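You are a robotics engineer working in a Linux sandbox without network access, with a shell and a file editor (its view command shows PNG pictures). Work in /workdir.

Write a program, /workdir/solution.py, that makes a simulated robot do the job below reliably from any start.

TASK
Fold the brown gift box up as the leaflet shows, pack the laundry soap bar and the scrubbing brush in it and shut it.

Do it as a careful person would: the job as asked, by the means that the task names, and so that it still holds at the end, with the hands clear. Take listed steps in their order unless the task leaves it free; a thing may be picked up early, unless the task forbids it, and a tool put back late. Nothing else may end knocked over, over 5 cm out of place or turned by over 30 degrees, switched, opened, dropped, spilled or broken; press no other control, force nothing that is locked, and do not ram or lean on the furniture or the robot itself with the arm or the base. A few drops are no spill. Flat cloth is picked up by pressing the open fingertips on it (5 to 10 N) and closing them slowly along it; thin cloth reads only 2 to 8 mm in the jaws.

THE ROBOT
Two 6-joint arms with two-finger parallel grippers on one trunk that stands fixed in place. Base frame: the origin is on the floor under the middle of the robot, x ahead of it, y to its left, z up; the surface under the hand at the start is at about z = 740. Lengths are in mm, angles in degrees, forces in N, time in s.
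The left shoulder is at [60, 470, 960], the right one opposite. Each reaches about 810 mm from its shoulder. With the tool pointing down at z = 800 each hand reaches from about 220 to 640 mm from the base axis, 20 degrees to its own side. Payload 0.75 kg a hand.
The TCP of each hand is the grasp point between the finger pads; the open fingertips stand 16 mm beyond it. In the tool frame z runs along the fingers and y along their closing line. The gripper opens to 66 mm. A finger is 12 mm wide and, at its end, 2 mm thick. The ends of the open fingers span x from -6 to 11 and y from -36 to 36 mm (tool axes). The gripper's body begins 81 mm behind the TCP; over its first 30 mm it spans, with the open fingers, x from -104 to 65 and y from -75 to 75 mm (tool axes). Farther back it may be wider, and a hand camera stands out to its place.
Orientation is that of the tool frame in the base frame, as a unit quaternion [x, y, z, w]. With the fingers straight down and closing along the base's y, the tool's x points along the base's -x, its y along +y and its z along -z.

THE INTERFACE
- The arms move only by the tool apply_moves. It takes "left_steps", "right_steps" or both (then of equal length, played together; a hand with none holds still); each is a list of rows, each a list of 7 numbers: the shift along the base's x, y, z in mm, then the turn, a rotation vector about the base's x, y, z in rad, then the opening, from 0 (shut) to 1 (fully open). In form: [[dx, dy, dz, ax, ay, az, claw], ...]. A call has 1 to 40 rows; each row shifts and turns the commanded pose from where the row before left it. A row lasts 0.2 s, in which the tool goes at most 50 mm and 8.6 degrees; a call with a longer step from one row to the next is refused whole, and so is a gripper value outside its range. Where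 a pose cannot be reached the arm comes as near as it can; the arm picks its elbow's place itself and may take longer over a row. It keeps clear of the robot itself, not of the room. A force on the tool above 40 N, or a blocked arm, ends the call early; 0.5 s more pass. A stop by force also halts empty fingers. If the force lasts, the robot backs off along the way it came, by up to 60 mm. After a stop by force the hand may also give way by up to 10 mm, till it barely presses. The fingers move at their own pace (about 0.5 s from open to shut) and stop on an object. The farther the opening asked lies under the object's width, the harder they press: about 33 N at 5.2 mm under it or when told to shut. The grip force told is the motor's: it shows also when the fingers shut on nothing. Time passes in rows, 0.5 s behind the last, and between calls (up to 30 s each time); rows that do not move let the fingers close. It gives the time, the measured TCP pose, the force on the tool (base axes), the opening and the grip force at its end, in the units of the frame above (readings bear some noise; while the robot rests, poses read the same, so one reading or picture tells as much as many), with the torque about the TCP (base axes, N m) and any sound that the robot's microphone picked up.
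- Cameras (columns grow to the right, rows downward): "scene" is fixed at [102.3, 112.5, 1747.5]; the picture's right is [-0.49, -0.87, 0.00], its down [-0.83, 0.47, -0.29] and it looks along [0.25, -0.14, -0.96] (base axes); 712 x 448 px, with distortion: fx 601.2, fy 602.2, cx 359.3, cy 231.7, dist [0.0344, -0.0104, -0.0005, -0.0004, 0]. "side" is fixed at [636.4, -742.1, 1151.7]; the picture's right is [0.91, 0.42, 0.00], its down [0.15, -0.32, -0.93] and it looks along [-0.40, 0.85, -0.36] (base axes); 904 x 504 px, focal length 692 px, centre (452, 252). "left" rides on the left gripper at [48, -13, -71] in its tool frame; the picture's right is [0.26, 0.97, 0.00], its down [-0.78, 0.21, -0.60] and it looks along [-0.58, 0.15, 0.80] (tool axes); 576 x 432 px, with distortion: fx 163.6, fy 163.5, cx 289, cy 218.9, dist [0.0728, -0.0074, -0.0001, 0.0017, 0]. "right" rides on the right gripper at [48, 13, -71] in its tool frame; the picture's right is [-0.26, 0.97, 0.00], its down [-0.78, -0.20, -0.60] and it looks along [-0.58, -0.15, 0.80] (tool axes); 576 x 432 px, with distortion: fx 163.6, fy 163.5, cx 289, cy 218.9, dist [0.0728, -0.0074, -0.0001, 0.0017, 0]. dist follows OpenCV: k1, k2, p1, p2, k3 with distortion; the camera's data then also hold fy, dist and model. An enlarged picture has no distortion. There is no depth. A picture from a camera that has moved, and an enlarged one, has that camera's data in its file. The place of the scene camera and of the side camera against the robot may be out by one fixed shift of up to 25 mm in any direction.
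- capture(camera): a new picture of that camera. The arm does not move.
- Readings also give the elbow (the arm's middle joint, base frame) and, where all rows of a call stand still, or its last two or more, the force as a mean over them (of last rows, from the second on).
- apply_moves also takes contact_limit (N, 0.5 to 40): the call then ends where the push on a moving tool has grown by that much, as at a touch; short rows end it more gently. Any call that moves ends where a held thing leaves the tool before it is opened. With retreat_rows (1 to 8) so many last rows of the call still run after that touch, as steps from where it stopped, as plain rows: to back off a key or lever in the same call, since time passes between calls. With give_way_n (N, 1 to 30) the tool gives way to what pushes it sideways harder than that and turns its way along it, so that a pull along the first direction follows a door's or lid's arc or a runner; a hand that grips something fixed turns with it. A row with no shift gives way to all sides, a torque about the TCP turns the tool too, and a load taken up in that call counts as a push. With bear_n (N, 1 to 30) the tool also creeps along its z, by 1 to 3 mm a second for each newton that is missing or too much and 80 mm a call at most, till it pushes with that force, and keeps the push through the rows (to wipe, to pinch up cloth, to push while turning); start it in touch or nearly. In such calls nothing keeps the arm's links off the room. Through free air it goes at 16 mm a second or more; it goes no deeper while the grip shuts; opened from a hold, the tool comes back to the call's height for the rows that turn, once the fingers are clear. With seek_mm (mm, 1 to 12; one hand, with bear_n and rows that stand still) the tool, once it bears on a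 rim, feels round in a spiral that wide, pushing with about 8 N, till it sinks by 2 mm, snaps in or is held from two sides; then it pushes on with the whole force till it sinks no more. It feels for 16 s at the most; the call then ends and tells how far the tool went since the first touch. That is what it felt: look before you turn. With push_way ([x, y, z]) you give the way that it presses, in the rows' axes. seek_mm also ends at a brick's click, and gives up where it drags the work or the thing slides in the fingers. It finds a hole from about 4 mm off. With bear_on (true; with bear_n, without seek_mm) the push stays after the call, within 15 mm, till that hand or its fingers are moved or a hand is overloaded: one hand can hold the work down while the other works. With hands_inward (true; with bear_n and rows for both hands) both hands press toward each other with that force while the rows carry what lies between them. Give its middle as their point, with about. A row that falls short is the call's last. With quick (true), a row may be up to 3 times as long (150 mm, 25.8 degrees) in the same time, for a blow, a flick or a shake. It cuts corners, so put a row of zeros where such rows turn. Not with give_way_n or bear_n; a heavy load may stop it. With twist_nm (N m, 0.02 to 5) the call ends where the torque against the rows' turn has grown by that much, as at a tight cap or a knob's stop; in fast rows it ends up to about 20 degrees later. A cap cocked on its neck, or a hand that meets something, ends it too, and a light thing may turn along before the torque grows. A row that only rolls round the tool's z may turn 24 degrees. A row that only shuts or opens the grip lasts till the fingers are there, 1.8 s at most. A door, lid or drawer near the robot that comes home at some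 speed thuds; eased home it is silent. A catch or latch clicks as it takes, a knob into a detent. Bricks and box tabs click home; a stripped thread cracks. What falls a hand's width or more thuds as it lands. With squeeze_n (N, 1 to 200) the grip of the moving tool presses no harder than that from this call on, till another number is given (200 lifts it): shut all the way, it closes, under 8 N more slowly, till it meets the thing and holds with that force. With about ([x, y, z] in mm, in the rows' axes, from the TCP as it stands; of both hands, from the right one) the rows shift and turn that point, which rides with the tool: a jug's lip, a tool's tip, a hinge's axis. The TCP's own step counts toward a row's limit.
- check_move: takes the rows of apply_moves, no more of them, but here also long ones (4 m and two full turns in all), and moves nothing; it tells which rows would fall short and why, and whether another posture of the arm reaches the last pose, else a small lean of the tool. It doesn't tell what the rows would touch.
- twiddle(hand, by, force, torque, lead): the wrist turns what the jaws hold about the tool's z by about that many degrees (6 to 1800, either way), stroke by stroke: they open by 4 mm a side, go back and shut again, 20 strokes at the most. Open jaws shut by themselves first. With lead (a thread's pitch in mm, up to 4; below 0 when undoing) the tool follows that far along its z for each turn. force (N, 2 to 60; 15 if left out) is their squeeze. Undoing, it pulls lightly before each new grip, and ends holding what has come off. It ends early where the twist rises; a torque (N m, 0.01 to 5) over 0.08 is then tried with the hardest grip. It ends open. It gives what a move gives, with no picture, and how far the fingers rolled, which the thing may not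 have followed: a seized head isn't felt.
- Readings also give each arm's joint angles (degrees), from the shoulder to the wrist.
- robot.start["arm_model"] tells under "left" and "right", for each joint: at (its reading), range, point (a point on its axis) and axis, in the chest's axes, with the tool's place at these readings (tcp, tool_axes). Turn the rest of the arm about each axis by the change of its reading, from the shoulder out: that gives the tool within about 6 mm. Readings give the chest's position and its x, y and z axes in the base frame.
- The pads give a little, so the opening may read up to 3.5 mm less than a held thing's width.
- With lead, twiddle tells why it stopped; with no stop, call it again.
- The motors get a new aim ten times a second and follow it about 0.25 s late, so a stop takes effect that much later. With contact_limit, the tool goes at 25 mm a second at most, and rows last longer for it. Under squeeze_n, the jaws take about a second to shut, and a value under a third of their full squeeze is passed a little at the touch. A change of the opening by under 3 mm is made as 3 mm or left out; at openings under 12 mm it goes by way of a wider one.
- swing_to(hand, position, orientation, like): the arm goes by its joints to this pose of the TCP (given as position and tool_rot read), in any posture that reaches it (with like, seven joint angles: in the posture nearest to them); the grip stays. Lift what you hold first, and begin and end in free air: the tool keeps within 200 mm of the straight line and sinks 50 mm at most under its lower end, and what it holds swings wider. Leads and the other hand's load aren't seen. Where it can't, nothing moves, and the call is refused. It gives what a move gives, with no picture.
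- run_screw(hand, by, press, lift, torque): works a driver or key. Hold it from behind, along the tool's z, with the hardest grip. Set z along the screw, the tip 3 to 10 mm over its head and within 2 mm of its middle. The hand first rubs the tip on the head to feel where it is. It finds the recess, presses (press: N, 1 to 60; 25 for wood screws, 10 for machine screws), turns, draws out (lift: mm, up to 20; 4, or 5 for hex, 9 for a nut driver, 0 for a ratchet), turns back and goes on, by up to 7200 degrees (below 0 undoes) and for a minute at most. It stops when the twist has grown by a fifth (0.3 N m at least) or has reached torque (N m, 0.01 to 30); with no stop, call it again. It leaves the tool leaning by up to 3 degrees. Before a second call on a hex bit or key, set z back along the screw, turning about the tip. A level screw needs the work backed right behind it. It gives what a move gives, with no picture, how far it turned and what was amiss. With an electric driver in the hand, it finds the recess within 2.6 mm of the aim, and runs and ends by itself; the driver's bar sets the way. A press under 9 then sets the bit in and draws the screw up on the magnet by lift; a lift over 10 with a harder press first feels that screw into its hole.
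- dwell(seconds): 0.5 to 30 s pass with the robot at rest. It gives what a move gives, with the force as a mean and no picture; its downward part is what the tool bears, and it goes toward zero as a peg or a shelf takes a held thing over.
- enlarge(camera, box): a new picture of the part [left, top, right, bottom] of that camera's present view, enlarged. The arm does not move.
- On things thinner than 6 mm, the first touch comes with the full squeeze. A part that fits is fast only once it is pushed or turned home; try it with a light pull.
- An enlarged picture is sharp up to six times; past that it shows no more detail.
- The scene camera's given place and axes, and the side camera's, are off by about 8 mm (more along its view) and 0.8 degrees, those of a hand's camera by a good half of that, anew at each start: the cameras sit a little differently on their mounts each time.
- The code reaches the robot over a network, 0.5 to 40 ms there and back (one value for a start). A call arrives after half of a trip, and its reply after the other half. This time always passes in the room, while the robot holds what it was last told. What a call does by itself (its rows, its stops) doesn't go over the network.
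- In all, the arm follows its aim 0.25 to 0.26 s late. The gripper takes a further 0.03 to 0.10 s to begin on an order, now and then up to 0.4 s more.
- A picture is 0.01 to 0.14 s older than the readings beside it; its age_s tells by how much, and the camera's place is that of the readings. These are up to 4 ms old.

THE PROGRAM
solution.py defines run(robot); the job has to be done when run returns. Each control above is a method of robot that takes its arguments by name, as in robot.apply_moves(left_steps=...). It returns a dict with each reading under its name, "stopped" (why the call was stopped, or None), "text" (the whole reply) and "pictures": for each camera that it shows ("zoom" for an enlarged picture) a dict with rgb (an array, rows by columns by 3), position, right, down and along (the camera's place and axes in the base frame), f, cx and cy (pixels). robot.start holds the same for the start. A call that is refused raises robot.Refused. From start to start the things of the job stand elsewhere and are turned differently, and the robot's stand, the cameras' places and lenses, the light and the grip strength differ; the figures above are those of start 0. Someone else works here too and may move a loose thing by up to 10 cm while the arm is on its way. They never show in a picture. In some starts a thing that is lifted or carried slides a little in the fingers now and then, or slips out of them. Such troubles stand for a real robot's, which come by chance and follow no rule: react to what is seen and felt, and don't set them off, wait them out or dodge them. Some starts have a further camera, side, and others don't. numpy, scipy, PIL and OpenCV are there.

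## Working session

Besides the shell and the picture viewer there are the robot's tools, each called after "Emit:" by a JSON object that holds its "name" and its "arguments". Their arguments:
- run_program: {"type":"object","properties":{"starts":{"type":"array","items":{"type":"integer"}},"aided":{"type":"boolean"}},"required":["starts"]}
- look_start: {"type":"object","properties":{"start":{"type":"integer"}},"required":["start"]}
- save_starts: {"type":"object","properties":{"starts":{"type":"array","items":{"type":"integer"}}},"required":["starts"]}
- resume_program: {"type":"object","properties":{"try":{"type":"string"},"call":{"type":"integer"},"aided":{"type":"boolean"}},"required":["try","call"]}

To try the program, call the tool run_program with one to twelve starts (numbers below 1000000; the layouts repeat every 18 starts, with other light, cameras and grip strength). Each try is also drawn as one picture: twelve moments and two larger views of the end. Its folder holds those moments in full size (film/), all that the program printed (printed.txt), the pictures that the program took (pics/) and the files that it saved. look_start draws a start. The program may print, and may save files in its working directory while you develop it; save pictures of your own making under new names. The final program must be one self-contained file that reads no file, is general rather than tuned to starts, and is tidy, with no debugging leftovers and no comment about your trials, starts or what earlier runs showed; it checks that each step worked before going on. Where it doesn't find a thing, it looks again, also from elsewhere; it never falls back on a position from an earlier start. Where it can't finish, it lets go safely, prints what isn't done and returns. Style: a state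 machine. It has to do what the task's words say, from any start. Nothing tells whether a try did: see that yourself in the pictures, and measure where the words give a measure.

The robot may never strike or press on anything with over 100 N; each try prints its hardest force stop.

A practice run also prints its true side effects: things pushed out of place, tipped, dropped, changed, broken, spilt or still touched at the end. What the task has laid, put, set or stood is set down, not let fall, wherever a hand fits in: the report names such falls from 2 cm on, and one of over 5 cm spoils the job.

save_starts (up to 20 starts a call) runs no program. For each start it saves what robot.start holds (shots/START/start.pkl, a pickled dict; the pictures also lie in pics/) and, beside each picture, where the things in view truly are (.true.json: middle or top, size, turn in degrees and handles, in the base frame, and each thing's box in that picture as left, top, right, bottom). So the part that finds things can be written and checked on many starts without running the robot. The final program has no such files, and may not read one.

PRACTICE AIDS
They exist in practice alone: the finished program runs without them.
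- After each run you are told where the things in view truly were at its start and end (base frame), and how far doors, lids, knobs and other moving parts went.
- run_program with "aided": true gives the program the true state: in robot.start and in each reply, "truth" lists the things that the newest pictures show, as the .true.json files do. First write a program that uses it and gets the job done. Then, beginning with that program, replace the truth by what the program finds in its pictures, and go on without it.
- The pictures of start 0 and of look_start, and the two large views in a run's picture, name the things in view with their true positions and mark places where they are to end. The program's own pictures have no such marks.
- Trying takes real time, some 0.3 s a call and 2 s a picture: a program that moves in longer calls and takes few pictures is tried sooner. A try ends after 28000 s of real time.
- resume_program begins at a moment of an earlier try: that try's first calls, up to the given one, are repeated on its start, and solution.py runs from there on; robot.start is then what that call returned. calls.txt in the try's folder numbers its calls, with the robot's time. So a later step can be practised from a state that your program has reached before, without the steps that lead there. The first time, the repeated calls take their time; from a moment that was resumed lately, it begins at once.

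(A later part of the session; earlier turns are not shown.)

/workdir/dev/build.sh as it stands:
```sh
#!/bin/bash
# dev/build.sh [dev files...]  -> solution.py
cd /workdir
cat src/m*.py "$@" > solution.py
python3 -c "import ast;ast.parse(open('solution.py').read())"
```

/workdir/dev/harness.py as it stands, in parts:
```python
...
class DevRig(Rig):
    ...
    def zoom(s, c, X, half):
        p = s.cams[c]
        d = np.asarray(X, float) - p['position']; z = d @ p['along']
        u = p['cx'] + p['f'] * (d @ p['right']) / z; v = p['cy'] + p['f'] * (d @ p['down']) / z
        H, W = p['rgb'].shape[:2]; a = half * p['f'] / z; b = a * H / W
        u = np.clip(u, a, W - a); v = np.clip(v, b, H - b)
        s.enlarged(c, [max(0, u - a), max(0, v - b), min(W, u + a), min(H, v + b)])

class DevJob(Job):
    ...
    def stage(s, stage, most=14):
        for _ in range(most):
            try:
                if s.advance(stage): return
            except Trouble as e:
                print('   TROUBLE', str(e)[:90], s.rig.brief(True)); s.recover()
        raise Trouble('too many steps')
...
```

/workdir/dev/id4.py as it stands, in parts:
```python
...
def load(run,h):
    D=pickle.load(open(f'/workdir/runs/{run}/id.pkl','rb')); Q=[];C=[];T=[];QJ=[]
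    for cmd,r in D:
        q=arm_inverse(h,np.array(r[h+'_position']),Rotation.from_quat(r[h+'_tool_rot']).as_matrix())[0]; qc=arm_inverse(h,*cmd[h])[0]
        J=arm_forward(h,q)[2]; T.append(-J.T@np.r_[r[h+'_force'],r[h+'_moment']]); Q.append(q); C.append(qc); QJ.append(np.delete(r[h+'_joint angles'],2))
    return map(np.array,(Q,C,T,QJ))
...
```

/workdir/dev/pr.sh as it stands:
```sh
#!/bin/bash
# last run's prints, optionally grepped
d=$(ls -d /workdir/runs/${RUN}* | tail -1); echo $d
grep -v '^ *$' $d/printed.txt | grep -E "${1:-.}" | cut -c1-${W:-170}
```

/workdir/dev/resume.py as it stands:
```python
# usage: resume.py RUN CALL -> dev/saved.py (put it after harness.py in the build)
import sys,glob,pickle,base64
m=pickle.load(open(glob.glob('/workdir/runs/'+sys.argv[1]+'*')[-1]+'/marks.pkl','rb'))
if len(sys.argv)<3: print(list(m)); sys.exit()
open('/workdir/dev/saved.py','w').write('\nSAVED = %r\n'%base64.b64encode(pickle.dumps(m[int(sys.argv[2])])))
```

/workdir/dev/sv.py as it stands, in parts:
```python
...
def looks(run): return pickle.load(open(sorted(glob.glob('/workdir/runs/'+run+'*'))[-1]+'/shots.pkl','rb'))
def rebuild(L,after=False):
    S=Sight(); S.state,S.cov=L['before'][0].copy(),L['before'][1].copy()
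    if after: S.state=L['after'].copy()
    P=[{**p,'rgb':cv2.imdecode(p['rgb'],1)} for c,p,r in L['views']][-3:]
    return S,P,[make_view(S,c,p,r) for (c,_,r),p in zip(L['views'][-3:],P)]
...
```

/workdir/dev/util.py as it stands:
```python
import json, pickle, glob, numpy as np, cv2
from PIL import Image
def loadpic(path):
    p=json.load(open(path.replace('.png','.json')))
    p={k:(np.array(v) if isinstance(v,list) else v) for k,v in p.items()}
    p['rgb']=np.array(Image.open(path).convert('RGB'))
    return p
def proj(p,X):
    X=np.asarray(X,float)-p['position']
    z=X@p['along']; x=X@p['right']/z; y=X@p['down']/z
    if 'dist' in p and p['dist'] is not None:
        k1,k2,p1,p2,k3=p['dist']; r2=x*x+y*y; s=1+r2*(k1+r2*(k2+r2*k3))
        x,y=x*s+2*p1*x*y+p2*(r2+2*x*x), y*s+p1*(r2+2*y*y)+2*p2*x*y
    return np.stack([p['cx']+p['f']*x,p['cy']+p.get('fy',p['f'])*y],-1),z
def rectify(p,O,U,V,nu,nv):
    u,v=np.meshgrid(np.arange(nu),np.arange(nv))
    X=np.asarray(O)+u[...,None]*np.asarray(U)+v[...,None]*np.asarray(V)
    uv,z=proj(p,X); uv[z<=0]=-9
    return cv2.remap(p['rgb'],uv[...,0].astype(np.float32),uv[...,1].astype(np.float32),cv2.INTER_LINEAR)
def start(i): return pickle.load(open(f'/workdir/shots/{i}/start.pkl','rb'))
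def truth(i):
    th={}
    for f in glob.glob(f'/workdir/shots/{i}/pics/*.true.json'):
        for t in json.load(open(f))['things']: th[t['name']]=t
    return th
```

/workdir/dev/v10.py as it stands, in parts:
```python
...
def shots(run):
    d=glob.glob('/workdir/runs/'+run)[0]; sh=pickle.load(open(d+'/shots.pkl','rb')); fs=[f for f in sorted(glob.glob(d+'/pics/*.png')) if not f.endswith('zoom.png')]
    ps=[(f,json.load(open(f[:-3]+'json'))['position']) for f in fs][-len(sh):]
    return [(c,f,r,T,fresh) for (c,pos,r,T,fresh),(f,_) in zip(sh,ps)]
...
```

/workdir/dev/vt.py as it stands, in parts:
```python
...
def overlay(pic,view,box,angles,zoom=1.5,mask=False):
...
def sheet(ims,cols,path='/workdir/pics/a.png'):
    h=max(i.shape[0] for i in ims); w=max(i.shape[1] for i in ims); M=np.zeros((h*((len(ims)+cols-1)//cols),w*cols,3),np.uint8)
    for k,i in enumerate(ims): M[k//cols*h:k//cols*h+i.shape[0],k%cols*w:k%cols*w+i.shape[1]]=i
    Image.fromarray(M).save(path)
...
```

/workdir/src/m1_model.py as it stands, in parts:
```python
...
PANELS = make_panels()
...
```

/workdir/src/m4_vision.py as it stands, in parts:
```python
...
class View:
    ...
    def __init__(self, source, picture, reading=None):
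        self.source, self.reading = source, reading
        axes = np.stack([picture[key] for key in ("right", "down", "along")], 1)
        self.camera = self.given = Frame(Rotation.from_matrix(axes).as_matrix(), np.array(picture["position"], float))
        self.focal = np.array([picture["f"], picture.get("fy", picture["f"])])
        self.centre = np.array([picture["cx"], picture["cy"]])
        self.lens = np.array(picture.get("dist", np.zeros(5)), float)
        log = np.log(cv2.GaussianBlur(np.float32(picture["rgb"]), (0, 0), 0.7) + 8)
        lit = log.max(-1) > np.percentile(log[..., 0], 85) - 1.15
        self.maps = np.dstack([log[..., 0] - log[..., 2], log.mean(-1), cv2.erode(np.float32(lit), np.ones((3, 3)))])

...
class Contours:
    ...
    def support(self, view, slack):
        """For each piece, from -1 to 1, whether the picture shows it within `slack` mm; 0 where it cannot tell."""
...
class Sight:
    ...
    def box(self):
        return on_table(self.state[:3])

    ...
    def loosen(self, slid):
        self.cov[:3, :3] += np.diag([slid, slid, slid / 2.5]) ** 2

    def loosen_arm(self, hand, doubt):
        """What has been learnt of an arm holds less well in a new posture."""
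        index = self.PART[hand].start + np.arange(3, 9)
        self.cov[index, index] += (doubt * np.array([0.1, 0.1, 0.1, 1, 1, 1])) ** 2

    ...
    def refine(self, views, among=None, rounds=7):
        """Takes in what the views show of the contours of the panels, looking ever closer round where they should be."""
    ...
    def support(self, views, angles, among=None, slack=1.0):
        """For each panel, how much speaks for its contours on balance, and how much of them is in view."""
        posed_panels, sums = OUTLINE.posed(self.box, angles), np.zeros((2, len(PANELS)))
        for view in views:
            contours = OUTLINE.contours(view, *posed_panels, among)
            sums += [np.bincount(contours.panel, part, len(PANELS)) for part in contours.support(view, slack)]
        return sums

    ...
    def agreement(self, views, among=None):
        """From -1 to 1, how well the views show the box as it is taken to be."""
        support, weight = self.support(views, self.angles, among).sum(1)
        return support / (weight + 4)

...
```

```bash
cd /workdir && cat dev/sv.py dev/v16.py dev/vt.py | head -80; python3 - <<'EOF'
import pickle
s=pickle.load(open('/workdir/runs/058_start15/shots.pkl','rb'))
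for i,x in enumerate(s): print(i,x['tag'],[v[0] for v in x['views']],x['calls'])
EOF
```

```text
# usage: sv.py RUN k [k..]  : overlays of the k-th look ; importable helpers
from vt import *
def looks(run): return pickle.load(open(sorted(glob.glob('/workdir/runs/'+run+'*'))[-1]+'/shots.pkl','rb'))
def rebuild(L,after=False):
    S=Sight(); S.state,S.cov=L['before'][0].copy(),L['before'][1].copy()
    if after: S.state=L['after'].copy()
    P=[{**p,'rgb':cv2.imdecode(p['rgb'],1)} for c,p,r in L['views']][-3:]
    return S,P,[make_view(S,c,p,r) for (c,_,r),p in zip(L['views'][-3:],P)]
def true_state(L):
    T=L['truth']; b=T['brown gift box']; return np.array([*b['centre'][:2],b['yaw']]),{n:T[n]['now'] if n in T else 0 for n in CREASES}
if __name__=='__main__':
    Ls=looks(sys.argv[1]); ims=[]; print([(k,L['tag'][0],L['calls']) for k,L in enumerate(Ls)])
    for k in sys.argv[2:]:
        S,P,V=rebuild(Ls[int(k)],True); row=[overlay(p,v,S.box,S.angles,432/p['rgb'].shape[0],True) for p,v in zip(P,V)]
        ims+=row+[row[0]*0]*(3-len(row))
    if ims: sheet(ims,3)
from sv import *
Ls=looks('057'); ims=[]
for k in (2,4,7,8,10,11):
    S,P,V=rebuild(Ls[k]); a0=S.agreement(V); S.refine(V); print(k,f'{a0:.2f} {S.agreement(V):.2f}',S.support(V,S.angles).round(1))
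    ims.append(overlay(P[0],V[0],S.box,S.angles,0.8,True))
sheet(ims,3)
# offline helpers for vision work
import sys,glob,pickle,json,time; sys.path.insert(0,'/workdir/dev')
from util import loadpic,start,truth
from PIL import Image
exec(''.join(open(f).read() for f in sorted(glob.glob('/workdir/src/m*.py'))))
np.set_printoptions(precision=1,suppress=True,linewidth=200)
def overlay(pic,view,box,angles,zoom=1.5,mask=False):
    im=cv2.resize(pic['rgb'],None,fx=zoom,fy=zoom,interpolation=cv2.INTER_CUBIC).copy()
    if mask:
        m=cv2.resize(view.maps[...,2],None,fx=zoom,fy=zoom)<0.5; im[m]=im[m]//2+np.uint8([40,0,90])
    c=OUTLINE.contours(view,*OUTLINE.posed(box,angles))
    a,b=(view.project(c.middle+s*c.span) for s in (-.3,.3))
    for p,q,bare in zip(a,b,c.bare):
        if min(p.min(),q.min())>-999: cv2.line(im,tuple(np.int32(((p+.5)*zoom-.5)*16)),tuple(np.int32(((q+.5)*zoom-.5)*16)),(255,0,0) if bare else (0,0,255),1,cv2.LINE_AA,4)
    return im
def sheet(ims,cols,path='/workdir/pics/a.png'):
    h=max(i.shape[0] for i in ims); w=max(i.shape[1] for i in ims); M=np.zeros((h*((len(ims)+cols-1)//cols),w*cols,3),np.uint8)
    for k,i in enumerate(ims): M[k//cols*h:k//cols*h+i.shape[0],k%cols*w:k%cols*w+i.shape[1]]=i
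    Image.fromarray(M).save(path)
def pose_of(r,h): return Pose(np.array(r[h+'_position']),Rotation.from_quat(r[h+'_tool_rot']).as_matrix(),float(np.clip(r[h+'_width'],0,66)))
def make_view(sight,c,p,r,things=()):
    v=View(c,p,pose_of(r,c) if c in HANDS else None); v.camera=sight.camera(v)
    T={h:sight.calibration(h).true_pose(pose_of(r,h)) for h in HANDS}
    v.mask(np.vstack([arm_balls(h,p.tcp,p.rot,p.width) for h,p in T.items()]),np.tile(ARM_RADII,2),[(Frame(np.eye(3),np.zeros(3)),*map(np.array,PLATFORM)),*things])
    return v
def run_pics(run):
    "(number, camera, picture, readings) of a run that was not resumed"
    d=glob.glob('/workdir/runs/'+run)[0]; log=pickle.load(open(d+'/log.pkl','rb')); out=[]
    rs=[r for _,r in log if 'left_position' in r]
    for f in sorted(glob.glob(d+'/pics/*.png')):
        n,c=f.split('/')[-1][:-4].split('_'); p=loadpic(f)
        if c in HANDS:
            def dist(r): t=pose_of(r,c); return np.linalg.norm(t.tcp+t.rot@(48,13*MIRROR[c],-71)-p['position'])
            out.append((int(n),c,p,min(rs,key=dist)))
    return out
0 spot ['right'] 761
1 glance ['right'] 768
2 survey ['scene', 'left', 'right'] 778
3 glance ['right'] 781
4 survey ['scene', 'left', 'right'] 786
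5 glance ['right'] 788
6 survey ['scene', 'left', 'right'] 793
7 glance ['right'] 795
8 survey ['scene', 'left', 'right'] 800
```

```bash
cd /workdir && timeout 100 python3 dev/sv.py 058 2 3
```

```text
[(0, 's', 761), (1, 'g', 768), (2, 's', 778), (3, 'g', 781), (4, 's', 786), (5, 'g', 788), (6, 's', 793), (7, 'g', 795), (8, 's', 800)]
```

View /workdir/pics/a.png

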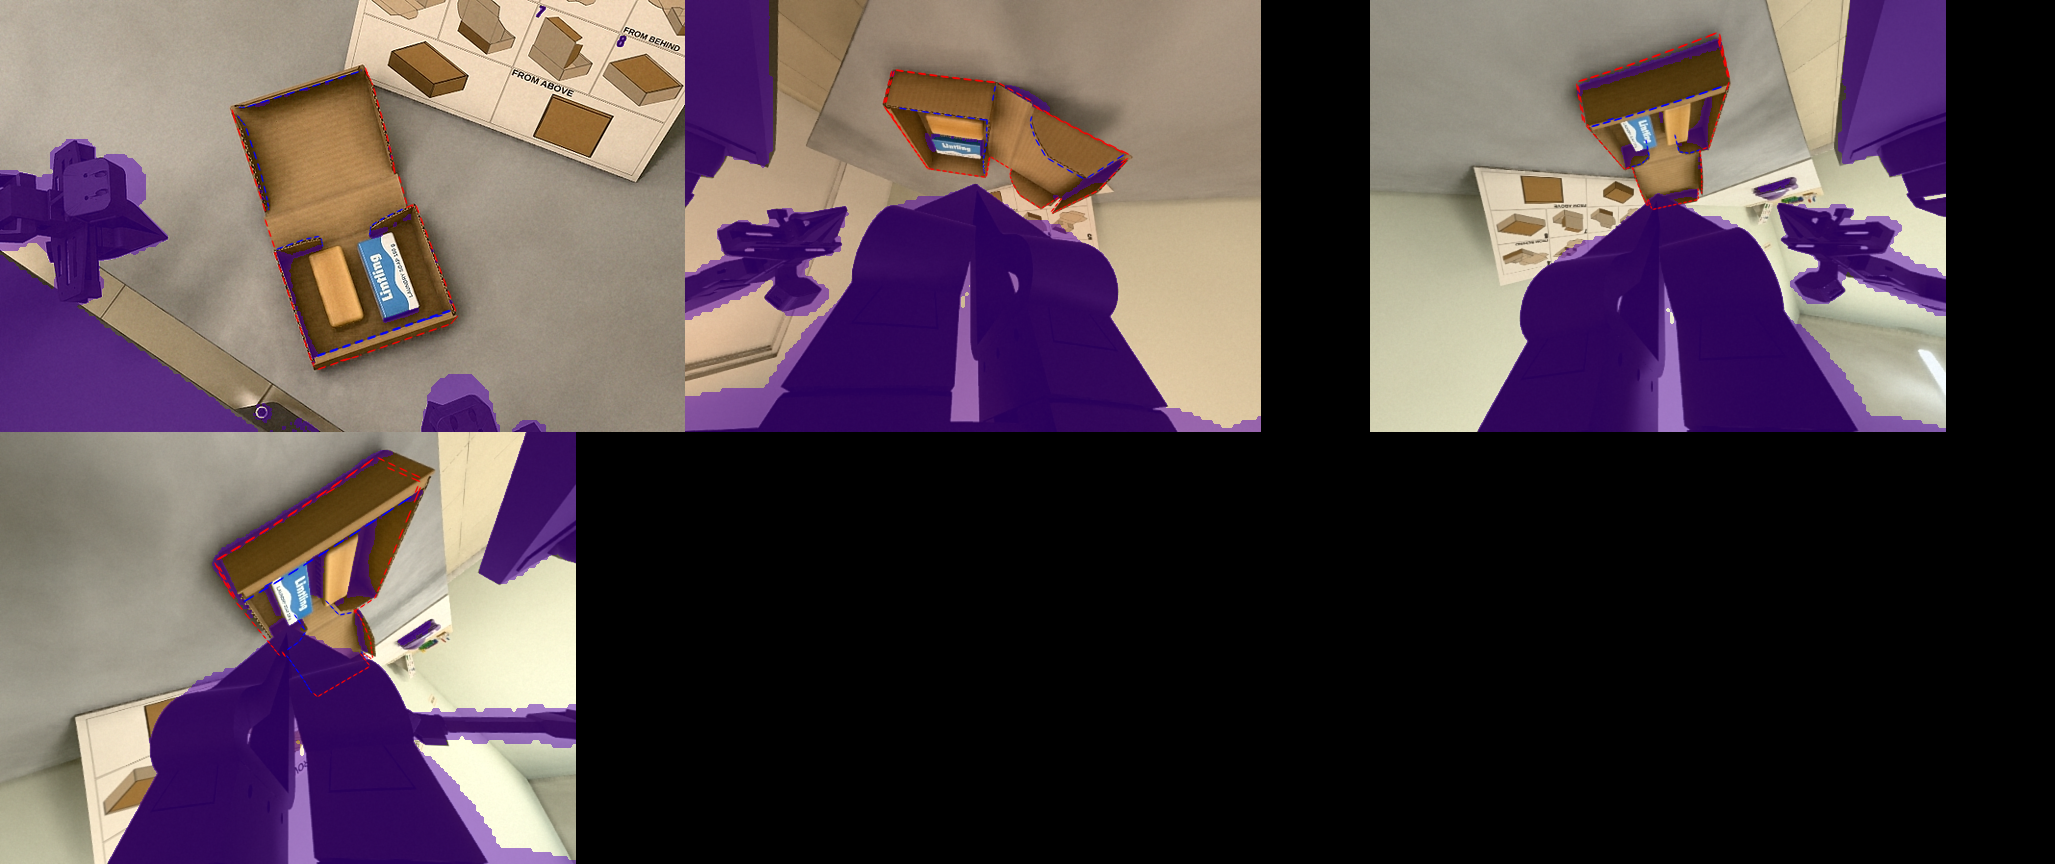

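```bash
cd /workdir && cat > dev/v18.py <<'EOF'
from sv import *
Ls=looks(sys.argv[1]); ims=[]
for k in map(int,sys.argv[2:]):
    S,P,V=rebuild(Ls[k]); a0=S.agreement(V); S.loosen(1); S.loosen_arm(V[0].source,2.5); S.refine(V); print(k,f'{a0:.2f} {S.agreement(V):.2f}')
    for n,a,b in zip(PANELS,*S.support(V,S.angles)):
        if b>0.2: print('   ',n,f'{a:.1f}/{b:.1f}')
    im=overlay(P[0],V[0],S.box,S.angles,2.4,False); ims.append(im[:700,300:1200])
sheet(ims,2)
EOF
timeout 100 python3 dev/v18.py 058 3
```

```text
3 0.20 0.12
    base -11.0/11.0
    front wall -15.0/15.0
    wall top 8.6/8.7
    inner wall 7.7/7.7
    lid 0.5/0.5
    left side 7.1/7.4
    left front ear -1.0/1.0
    left back ear 2.5/3.1
    left lid wing 4.0/4.0
    right side 2.1/2.1
    right front ear 2.1/2.1
    right back ear 0.7/0.8
```

View /workdir/pics/a.png

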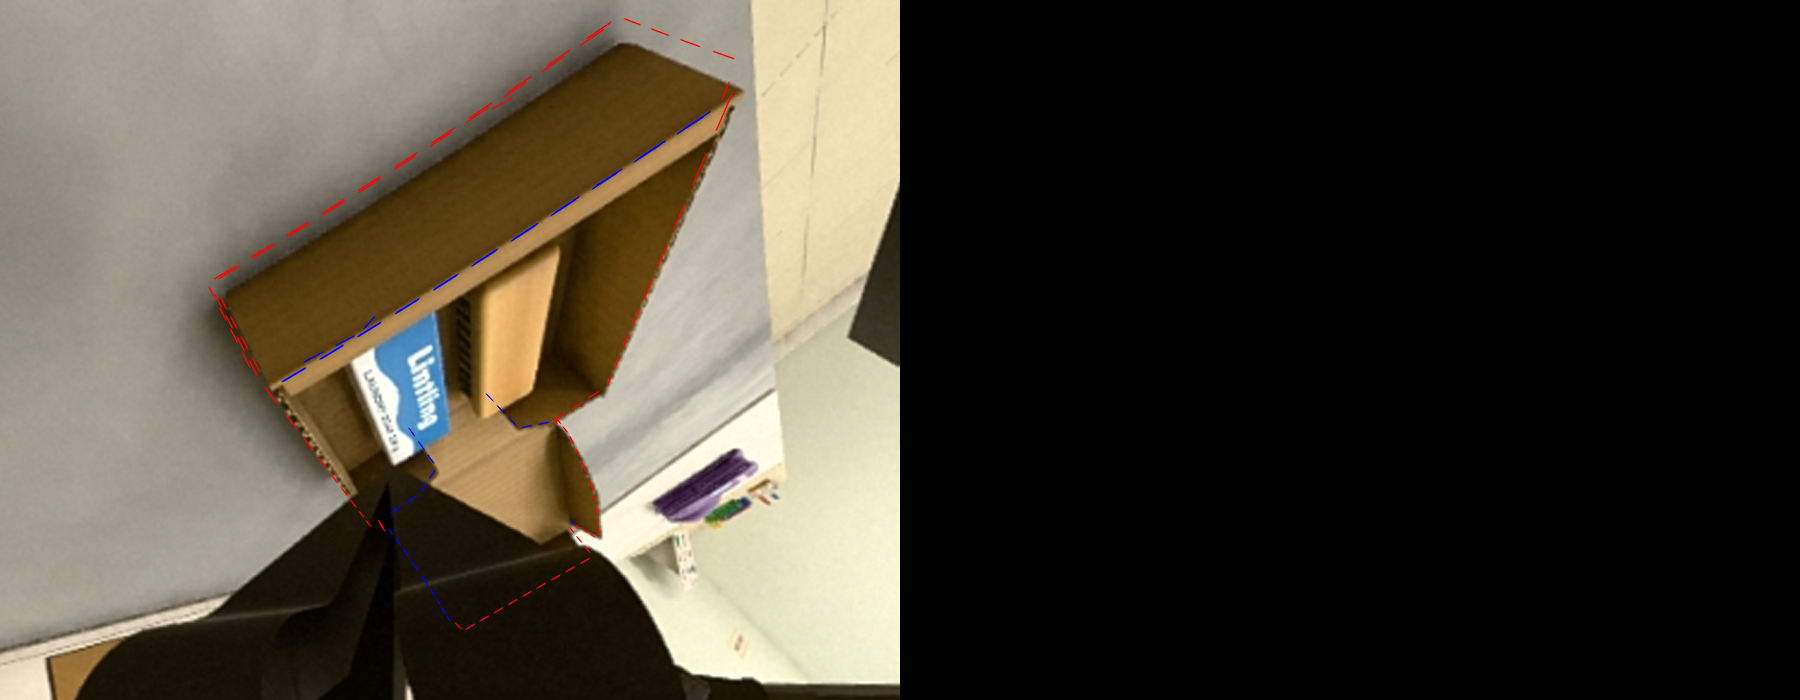

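```bash
cd /workdir && cat > dev/v19.py <<'EOF'
# all stored glances: agreement before/after for several darkness thresholds
import sv, vt
from sv import *
import time
res={}
for th in (1.15,1.5,1.8):
    src=open('/workdir/src/m4_vision.py').read().replace('85) - 1.15',f'85) - {th}'); exec(src,vars(vt)); sv.Sight=vt.Sight
    out=[]; t=time.time()
    for run in ('046','055','056','057','058'):
        for k,L in enumerate(looks(run)):
            if L['tag']!='glance': continue
            S,P,V=sv.rebuild(L)
            if len(L['views'])!=1: continue
            S.loosen(1); S.loosen_arm(V[0].source,2.5); S.refine(V); out.append((run,k,S.agreement(V)))
    print(th,f'{time.time()-t:.0f}s',len(out),'mean %.2f'%np.mean([o[2] for o in out]),[(r,k,round(a,2)) for r,k,a in out if a<0.55])
EOF
timeout 500 python3 dev/v19.py 2>&1 | sed 's/np.float64//g'
```

```text
1.15 7s 76 mean 0.77 [('057', 2, (0.52)), ('057', 11, (0.19)), ('058', 1, (0.2)), ('058', 3, (0.12)), ('058', 5, (0.15)), ('058', 7, (0.11))]
1.5 7s 76 mean 0.80 [('057', 11, (0.3)), ('058', 1, (0.23))]
1.8 7s 76 mean 0.80 [('057', 11, (0.28)), ('058', 1, (0.29))]
```

```bash
cd /workdir && sed -i 's/85) - 1.15/85) - 1.5/' src/m4_vision.py && cat > dev/t6.py <<'EOF'

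def main(job):
    job.verbose = True
    try:
        job.stage(lid_steps, 1)
    except Trouble as e: print(e)
    job.rig.robot.dwell(seconds=5)
    job.rig.zoom('side', job.world.box((0, 0, 30)), 170)
    job.rig.zoom('scene', job.world.box((0, 0, 30)), 200)
EOF
python3 dev/resume.py 058 778 && dev/build.sh dev/harness.py dev/saved.py dev/t6.py && python3 -c "import solution"
```

```text
(no output)
```

```bash
cd /workdir && grep -n "85) - " src/m4_vision.py solution.py | cut -c1-140 && tail -12 solution.py | cut -c1-140 && ls -d runs/* | tail -3
```

```text
src/m4_vision.py:16:        lit = log.max(-1) > np.percentile(log[..., 0], 85) - 1.5
solution.py:730:        lit = log.max(-1) > np.percentile(log[..., 0], 85) - 1.5
        for n, o in (('log', job.rig.log), ('shots', job.shots), ('marks', job.marks)): pickle.dump(o, open(n + '.pkl', 'wb'))

SAVED = b'gASVJHgAAAAAAAB9lCiMBXNpZ2h0lIwWbnVtcHkuX2NvcmUubXVsdGlhcnJheZSMDF9yZWNvbnN0cnVjdJSTlIwFbnVtcHmUjAduZGFycmF5lJOUSwCFlEMBYpSHlFKUKE

def main(job):
    job.verbose = True
    try:
        job.stage(lid_steps, 1)
    except Trouble as e: print(e)
    job.rig.robot.dwell(seconds=5)
    job.rig.zoom('side', job.world.box((0, 0, 30)), 170)
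    job.rig.zoom('scene', job.world.box((0, 0, 30)), 200)
runs/056_start15
runs/057_start15
runs/058_start15
```

Emit:
{"name": "resume_program", "arguments": {"try": "058_start15", "call": 778, "aided": true}}

```text
start 15: the program ran to its end; ended at 1075 s after 34 calls; force stops 0; side effects: none; picture: runs/059_start15/film.png
truly, at the start (base frame, mm): brown gift box middle [398.0, 58.0, 741.0], turned 38.0 degrees; laundry soap bar middle [357.0, -330.0, 754.0], turned 12.0 degrees; brown gift box inside top [397.0, 60.0, 743.0], turned 38.0 degrees; scrubbing brush middle [336.0, -225.0, 755.0], turned 8.0 degrees; brown gift box back wall middle [333.0, 141.0, 741.0], turned to -0.0 degrees (shut 90.0, open 0.0); brown gift box left back ear middle [240.0, 65.0, 741.0], turned to 0.0 degrees (shut 90.0, open 0.0); brown gift box left side middle [303.0, -16.0, 741.0], turned to 0.0 degrees (shut 90.0, open 0.0); brown gift box lid middle [271.0, 220.0, 741.0], turned to -0.0 degrees (shut 90.0, open 0.0); brown gift box right back ear middle [429.0, 213.0, 741.0], turned to 0.0 degrees (shut 90.0, open 0.0); brown gift box right side middle [493.0, 133.0, 741.0], turned to -0.0 degrees (shut 90.0, open 0.0); brown gift box left lid wing middle [184.0, 156.0, 741.0], turned to 0.0 degrees (shut 90.0, open 0.0); brown gift box left front ear middle [367.0, -96.0, 741.0], turned to -0.0 degrees (shut 90.0, open 0.0); brown gift box front wall middle [463.0, -24.0, 741.0], turned to -0.0 degrees (shut 90.0, open 0.0); brown gift box right lid wing middle [355.0, 290.0, 741.0], turned to 0.0 degrees (shut 90.0, open 0.0); brown gift box wall top middle [483.0, -50.0, 741.0], turned to -0.0 degrees (shut 90.0, open 0.0); brown gift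 box right front ear middle [556.0, 52.0, 741.0], turned to -0.0 degrees (shut 90.0, open 0.0)
truly, at the end (base frame, mm): brown gift box middle [394.0, 3.0, 741.0], turned -37.0 degrees; laundry soap bar middle [425.0, -15.0, 757.0], turned 53.0 degrees; brown gift box inside top [395.0, 4.0, 743.0], turned -37.0 degrees; scrubbing brush middle [375.0, 32.0, 758.0], turned 52.0 degrees; brown gift box left lid wing middle [370.0, 114.0, 853.0], turned to 92.6 degrees (shut 90.0, open 0.0); brown gift box lid flap middle [428.0, 47.0, 917.0], turned to 94.4 degrees (shut 90.0, open 0.0); brown gift box wall top middle [349.0, -56.0, 799.0], turned to 89.2 degrees (shut 90.0, open 0.0); brown gift box left side middle [321.0, 58.0, 770.0], turned to 89.6 degrees (shut 90.0, open 0.0); brown gift box front wall middle [347.0, -58.0, 770.0], turned to 89.5 degrees (shut 90.0, open 0.0); brown gift box lid middle [452.0, 79.0, 855.0], turned to 53.6 degrees (shut 90.0, open 0.0); brown gift box inner wall middle [352.0, -53.0, 771.0], turned to 90.1 degrees (shut 90.0, open 0.0); brown gift box left back ear middle [389.0, 100.0, 770.0], turned to 88.6 degrees (shut 90.0, open 0.0); brown gift box right front ear middle [399.0, -93.0, 770.0], turned to 89.6 degrees (shut 90.0, open 0.0); brown gift box left front ear middle [300.0, -18.0, 770.0], turned to 89.6 degrees (shut 90.0, open 0.0); brown gift box back wall middle [452.0, 78.0, 764.0], turned to 50.3 degrees (shut 90.0, open 0.0); brown gift box right side middle [467.0, -53.0, 770.0], turned to 89.9 degrees (shut 90.0, open 0.0)
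truly, parts that move: brown gift box back wall turns from 90 (shut) to 0 (open) degrees: -0 at the start, -0 to 90.5 on the way, 50.3 at the end; brown gift box left back ear turns from 90 (shut) to 0 (open) degrees: 0 at the start, 0 to 90.8 on the way, 88.6 at the end; brown gift box left side turns from 90 (shut) to 0 (open) degrees: 0 at the start, 0 to 89.6 on the way, 89.6 at the end; brown gift box lid turns from 90 (shut) to 0 (open) degrees: -0 at the start, -0.5 to 92.5 on the way, 53.6 at the end; brown gift box right back ear turns from 90 (shut) to 0 (open) degrees: 0 at the start, 0 to 97.1 on the way, 89.2 at the end; brown gift box right side turns from 90 (shut) to 0 (open) degrees: -0 at the start, -0 to 89.9 on the way, 89.9 at the end; brown gift box left lid wing turns from 90 (shut) to 0 (open) degrees: 0 at the start, 0 to 92.6 on the way, 92.6 at the end; brown gift box left front ear turns from 90 (shut) to 0 (open) degrees: -0 at the start, -0 to 89.6 on the way, 89.6 at the end
```

```bash
cd /workdir && dev/pr.sh; ls runs/059*/pics | tail -8
```

```text
/workdir/runs/059_start15
   NOTE taken
== ShutLid lid left cost 2.2 z 3,-6,-7 tip 1,279,58 anchor 52,-71,61 -3,5,-8
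   glance err -1,-4,-0 lfe+85 llw+4 rfe+94
   glance err -2,-3,-1 lfe+85 llw+4 rfe+94
   over tip 3,180,142 F -9,-3,3 A -1,-0,-16 t=1044 #787 (395,3,-37) fw=90 wt=89 iw=90? bw=56 l=3.2 lf=94 ls=89 lbe=91 llw=93 rs=89 rbe=97 rlw=96 p bar=425,-15,757,53,0 br
   over tip 2,61,171 F -8,-2,3 A -0,-0,-16 t=1047 #788 (395,3,-37) bw=90 l=11
   over tip 2,-12,130 F -1,-0,-3 A -2,-1,-16 t=1048 #789 (395,3,-37) l=52
   glance err -2,-4,-1 lfe+84 llw+4 rfe+94
   entry tip -2,-31,110 F 4,-3,-2 A 0,-0,4 t=1051 #792 (394,3,-37) fw=90 l=66
   entry tip -1,-33,111 F -4,-1,0 A 0,7,-1 t=1053 #793 (394,3,-37) lf=114
   entry tip -0,-37,102 F -2,-1,-4 A -1,1,-3 t=1054 #794 (394,3,-37) l=71 lf=112
   entry tip -1,-40,92 F -1,-1,-3 A -0,-0,-2 t=1054 #795 (394,3,-37) l=77 lf=109
   entry tip -1,-40,91 F 1,-2,-2 A -2,-5,3 t=1056 #796 (394,3,-37) lf=98
   lag [ 0. -3.  7.] tip -2,-43,74 F -2,-0,-2 A -1,-3,4 t=1058 #798 (394,3,-37) l=86 lf=94
   lag [-0. -2.  3.] tip -1,-45,67 F 5,-1,-3 A -0,-2,2 t=1058 #799 (394,3,-37) l=89
   lag [-1.  0. -0.] tip 1,-46,64 F 6,-2,-3 A -0,-3,3 t=1059 #800 (394,2,-37) l=90 brush=376,31,758,52,0
   lag [-1.  1. -1.] tip 2,-47,65 F 0,-0,-2 A -0,-2,3 t=1060 #801 (394,2,-37) 
   press tip -1,-47,60 F -4,1,-7 A -0,-3,3 t=1061 #802 (394,3,-37) l=92 brush=375,32,758,52,0
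   press tip -1,-47,59 F 0,1,-19 A 1,-3,3 t=1061 #803 (394,3,-37) 
   press tip -0,-48,59 F -0,-1,-29 A -0,-2,2 t=1062 #804 (394,3,-37) 
   done t=1068 #809 (394,3,-37) fw=90 wt=89 iw=90 bw=50 l=54 lf=94 ls=90 lbe=89 llw=93 rs=90 rbe=89 rlw=96 p bar=425,-15,757,53,0 brush=375,32,758,52,0 | err -0,-3,-0 bw+
too many steps
END t=1068 #811 (394,3,-37) fw=90 wt=89 iw=90 bw=50 l=54 lf=94 ls=90 lfe=90 lbe=89 llw=93 rs=90 rfe=90 rbe=89? rlw=96? p bar=425,-15,757,53,0 brush=375,32,758,52,0
873_left.json
873_left.png
874_right.json
874_right.png
876_zoom.json
876_zoom.png
877_zoom.json
877_zoom.png
```

View /workdir/runs/059_start15/film.png

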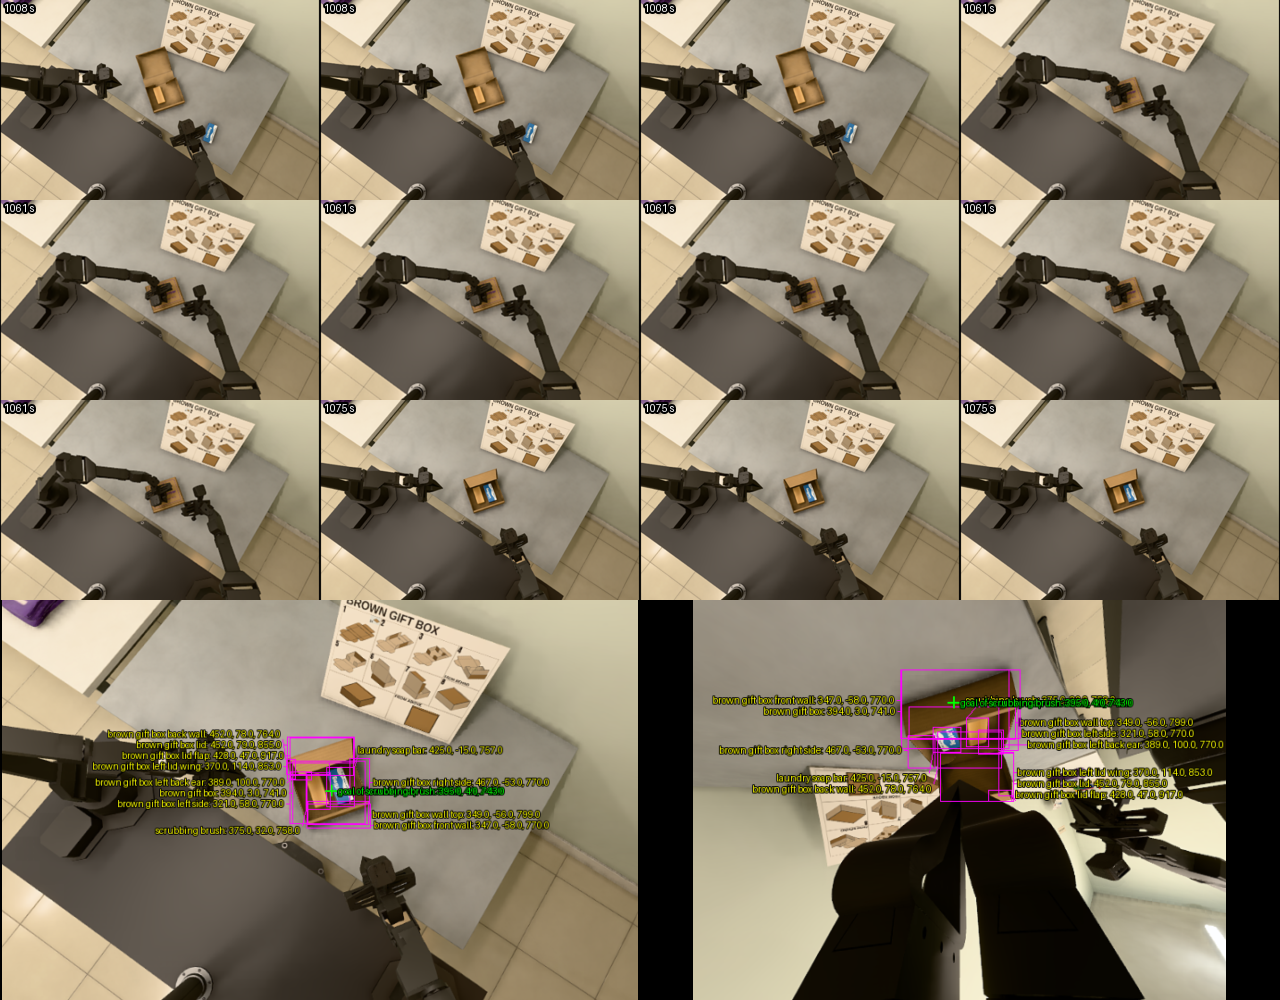

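```bash
cd /workdir && ls runs/059_start15 runs/059_start15/film pics | head -70; python3 - <<'EOF'
import pickle
log=pickle.load(open('/workdir/runs/059_start15/log.pkl','rb'))
for i,(a,r) in enumerate(log):
    T={t['name'].replace('brown gift box ',''):t for t in r.get('truth') or []}
    print(i+778, r.get('t'), {k:T[k].get('now') for k in ('back wall','lid','lid flap','left lid wing','right lid wing','left back ear','right back ear','left side','right side') if k in T}.values()) if i>15 else None
print(log[25][1]['text'])
print([t for t in log[25][1]['truth'] if 'lid' in t['name'] or t['name']=='brown gift box'])
EOF
```

```text
pics:
a.png
b.png
m0.png
m1.png
m2.png
r0.png
r1.png
r2.png

runs/059_start15:
calls.txt
film
film.png
log.pkl
marks.pkl
pics
printed.txt
shots.pkl
solution.py

runs/059_start15/film:
00_1008s.png
01_1008s.png
02_1008s.png
03_1061s.png
04_1061s.png
05_1061s.png
06_1061s.png
07_1061s.png
08_1061s.png
09_1075s.png
10_1075s.png
11_1075s.png
794 1053.5 dict_values([90.4, 71.1, 112.1, 92.6, 95.8, 90.8, 97.0, 89.2, 89.2])
795 1054.5 dict_values([90.4, 76.6, 109.2, 92.6, 95.8, 90.8, 97.0, 89.2, 89.2])
796 1055.6 dict_values([90.4, 76.7, 98.5, 92.6, 95.8, 90.8, 97.0, 89.2, 89.2])
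797 1056.8 dict_values([90.4, 76.7, 98.5, 92.6, 95.8, 90.8, 97.0, 89.2, 89.2])
798 1057.8 dict_values([90.5, 85.6, 94.3, 92.6, 95.8, 90.8, 97.0, 89.2, 89.2])
799 1058.5 dict_values([90.4, 89.0, 94.1, 92.6, 95.8, 90.8, 97.0, 89.2, 89.2])
800 1059.2 dict_values([90.5, 90.3, 94.0, 92.6, 95.8, 90.8, 97.0, 89.3, 89.4])
801 1060.0 dict_values([90.4, 90.2, 94.0, 92.6, 95.8, 90.8, 97.0, 89.3, 89.4])
802 1060.7 dict_values([90.4, 92.3, 94.2, 92.6, 95.8, 90.8, 97.0, 89.5, 89.9])
803 1061.4 dict_values([90.3, 92.5, 94.1, 92.6, 95.8, 90.6, 96.8, 89.6, 89.9])
804 1062.1 dict_values([90.5, 92.3, 94.4, 92.6, 95.8, 90.8, 97.1, 89.6, 89.9])
805 1064.5 dict_values([85.1, 68.4, 94.4, 92.6, 95.8, 90.6, 90.8, 89.6, 89.9])
806 1067.7 dict_values([50.3, 53.6, 94.4, 92.6, 95.8, 88.6, 89.2, 89.6, 89.9])
807 None dict_values([50.3, 53.6, 94.4, 92.6, 95.8, 88.6, 89.2, 89.6, 89.9])
808 None dict_values([50.3, 53.6, 94.4, 92.6, 95.8, 88.6, 89.2, 89.6, 89.9])
809 None dict_values([50.3, 53.6, 94.4, 92.6, 95.8, 88.6, 89.2, 89.6, 89.9])
810 None dict_values([50.3, 53.6, 94.4, 92.6, 95.8, 88.6, 89.6, 89.9])
811 None dict_values([50.3, 53.6, 94.4, 92.6, 88.6, 89.6, 89.9])
t: 1061.4
left_position: [368.3, -25.4, 814.2]
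left_tool_rot: [0.841, 0.403, -0.187, 0.309]
left_force: [-0.5, -0.6, 18.9]
left_moment: [-0.23, 0.04, -0.02]
left_width: 0.0
left_grasp_force: 15.7
left_joint angles: [48.4, 41.9, 0.0, 85.2, 57.5, 35.8, -123.8]
left_elbow: [223.0, 287.0, 1143.0]
right_position: [397.8, -121.3, 892.9]
right_tool_rot: [-0.337, 0.882, 0.273, 0.183]
right_force: [1.2, 2.8, -2.7]
right_moment: [-0.01, -0.11, -0.07]
right_width: 0.0
right_grasp_force: 13.7
right_joint angles: [36.3, 17.0, 0.0, 109.9, 49.6, 32.2, -43.6]
right_elbow: [177.1, -383.9, 1229.0]
left joints allow a turn about the tool's z of: [50.0, -300.0]
chest position: [-0.0, 0.1, 959.9]
chest axes: [[1.0, 0.0, 0.0002], [0.0, 1.0, 0.0001], [-0.0002, -0.0001, 1.0]]
[{'name': 'brown gift box', 'centre': [394.0, 3.0, 741.0], 'size': [183.0, 153.0, 3.0], 'yaw': -37.0, 'tilt': 0, 'foot_top_z': [740.0, 743.0]}, {'name': 'brown gift box lid flap', 'centre': [355.0, -48.0, 768.0], 'handles': [[357.0, -46.0, 751.0]], 'moves': 'turns', 'axis': [0.8, -0.61, 0.0], 'pivot': [354.0, -50.0, 792.0], 'now': 94.1, 'shut_open': [90.0, 0.0]}, {'name': 'brown gift box lid', 'centre': [397.0, 7.0, 795.0], 'moves': 'turns', 'axis': [0.8, -0.61, 0.0], 'pivot': [440.0, 64.0, 798.0], 'now': 92.5, 'shut_open': [90.0, 0.0]}, {'name': 'brown gift box left lid wing', 'centre': [327.0, 57.0, 773.0], 'handles': [[320.0, 46.0, 753.0]], 'moves': 'turns', 'axis': [-0.61, -0.79, -0.05], 'pivot': [328.0, 59.0, 795.0], 'now': 92.6, 'shut_open': [90.0, 0.0]}, {'name': 'brown gift box right lid wing', 'centre': [463.0, -47.0, 773.0], 'handles': [[453.0, -56.0, 753.0]], 'moves': 'turns', 'axis': [0.61, 0.79, 0.05], 'pivot': [466.0, -46.0, 795.0], 'now': 95.8, 'shut_open': [90.0, 0.0]}]
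```

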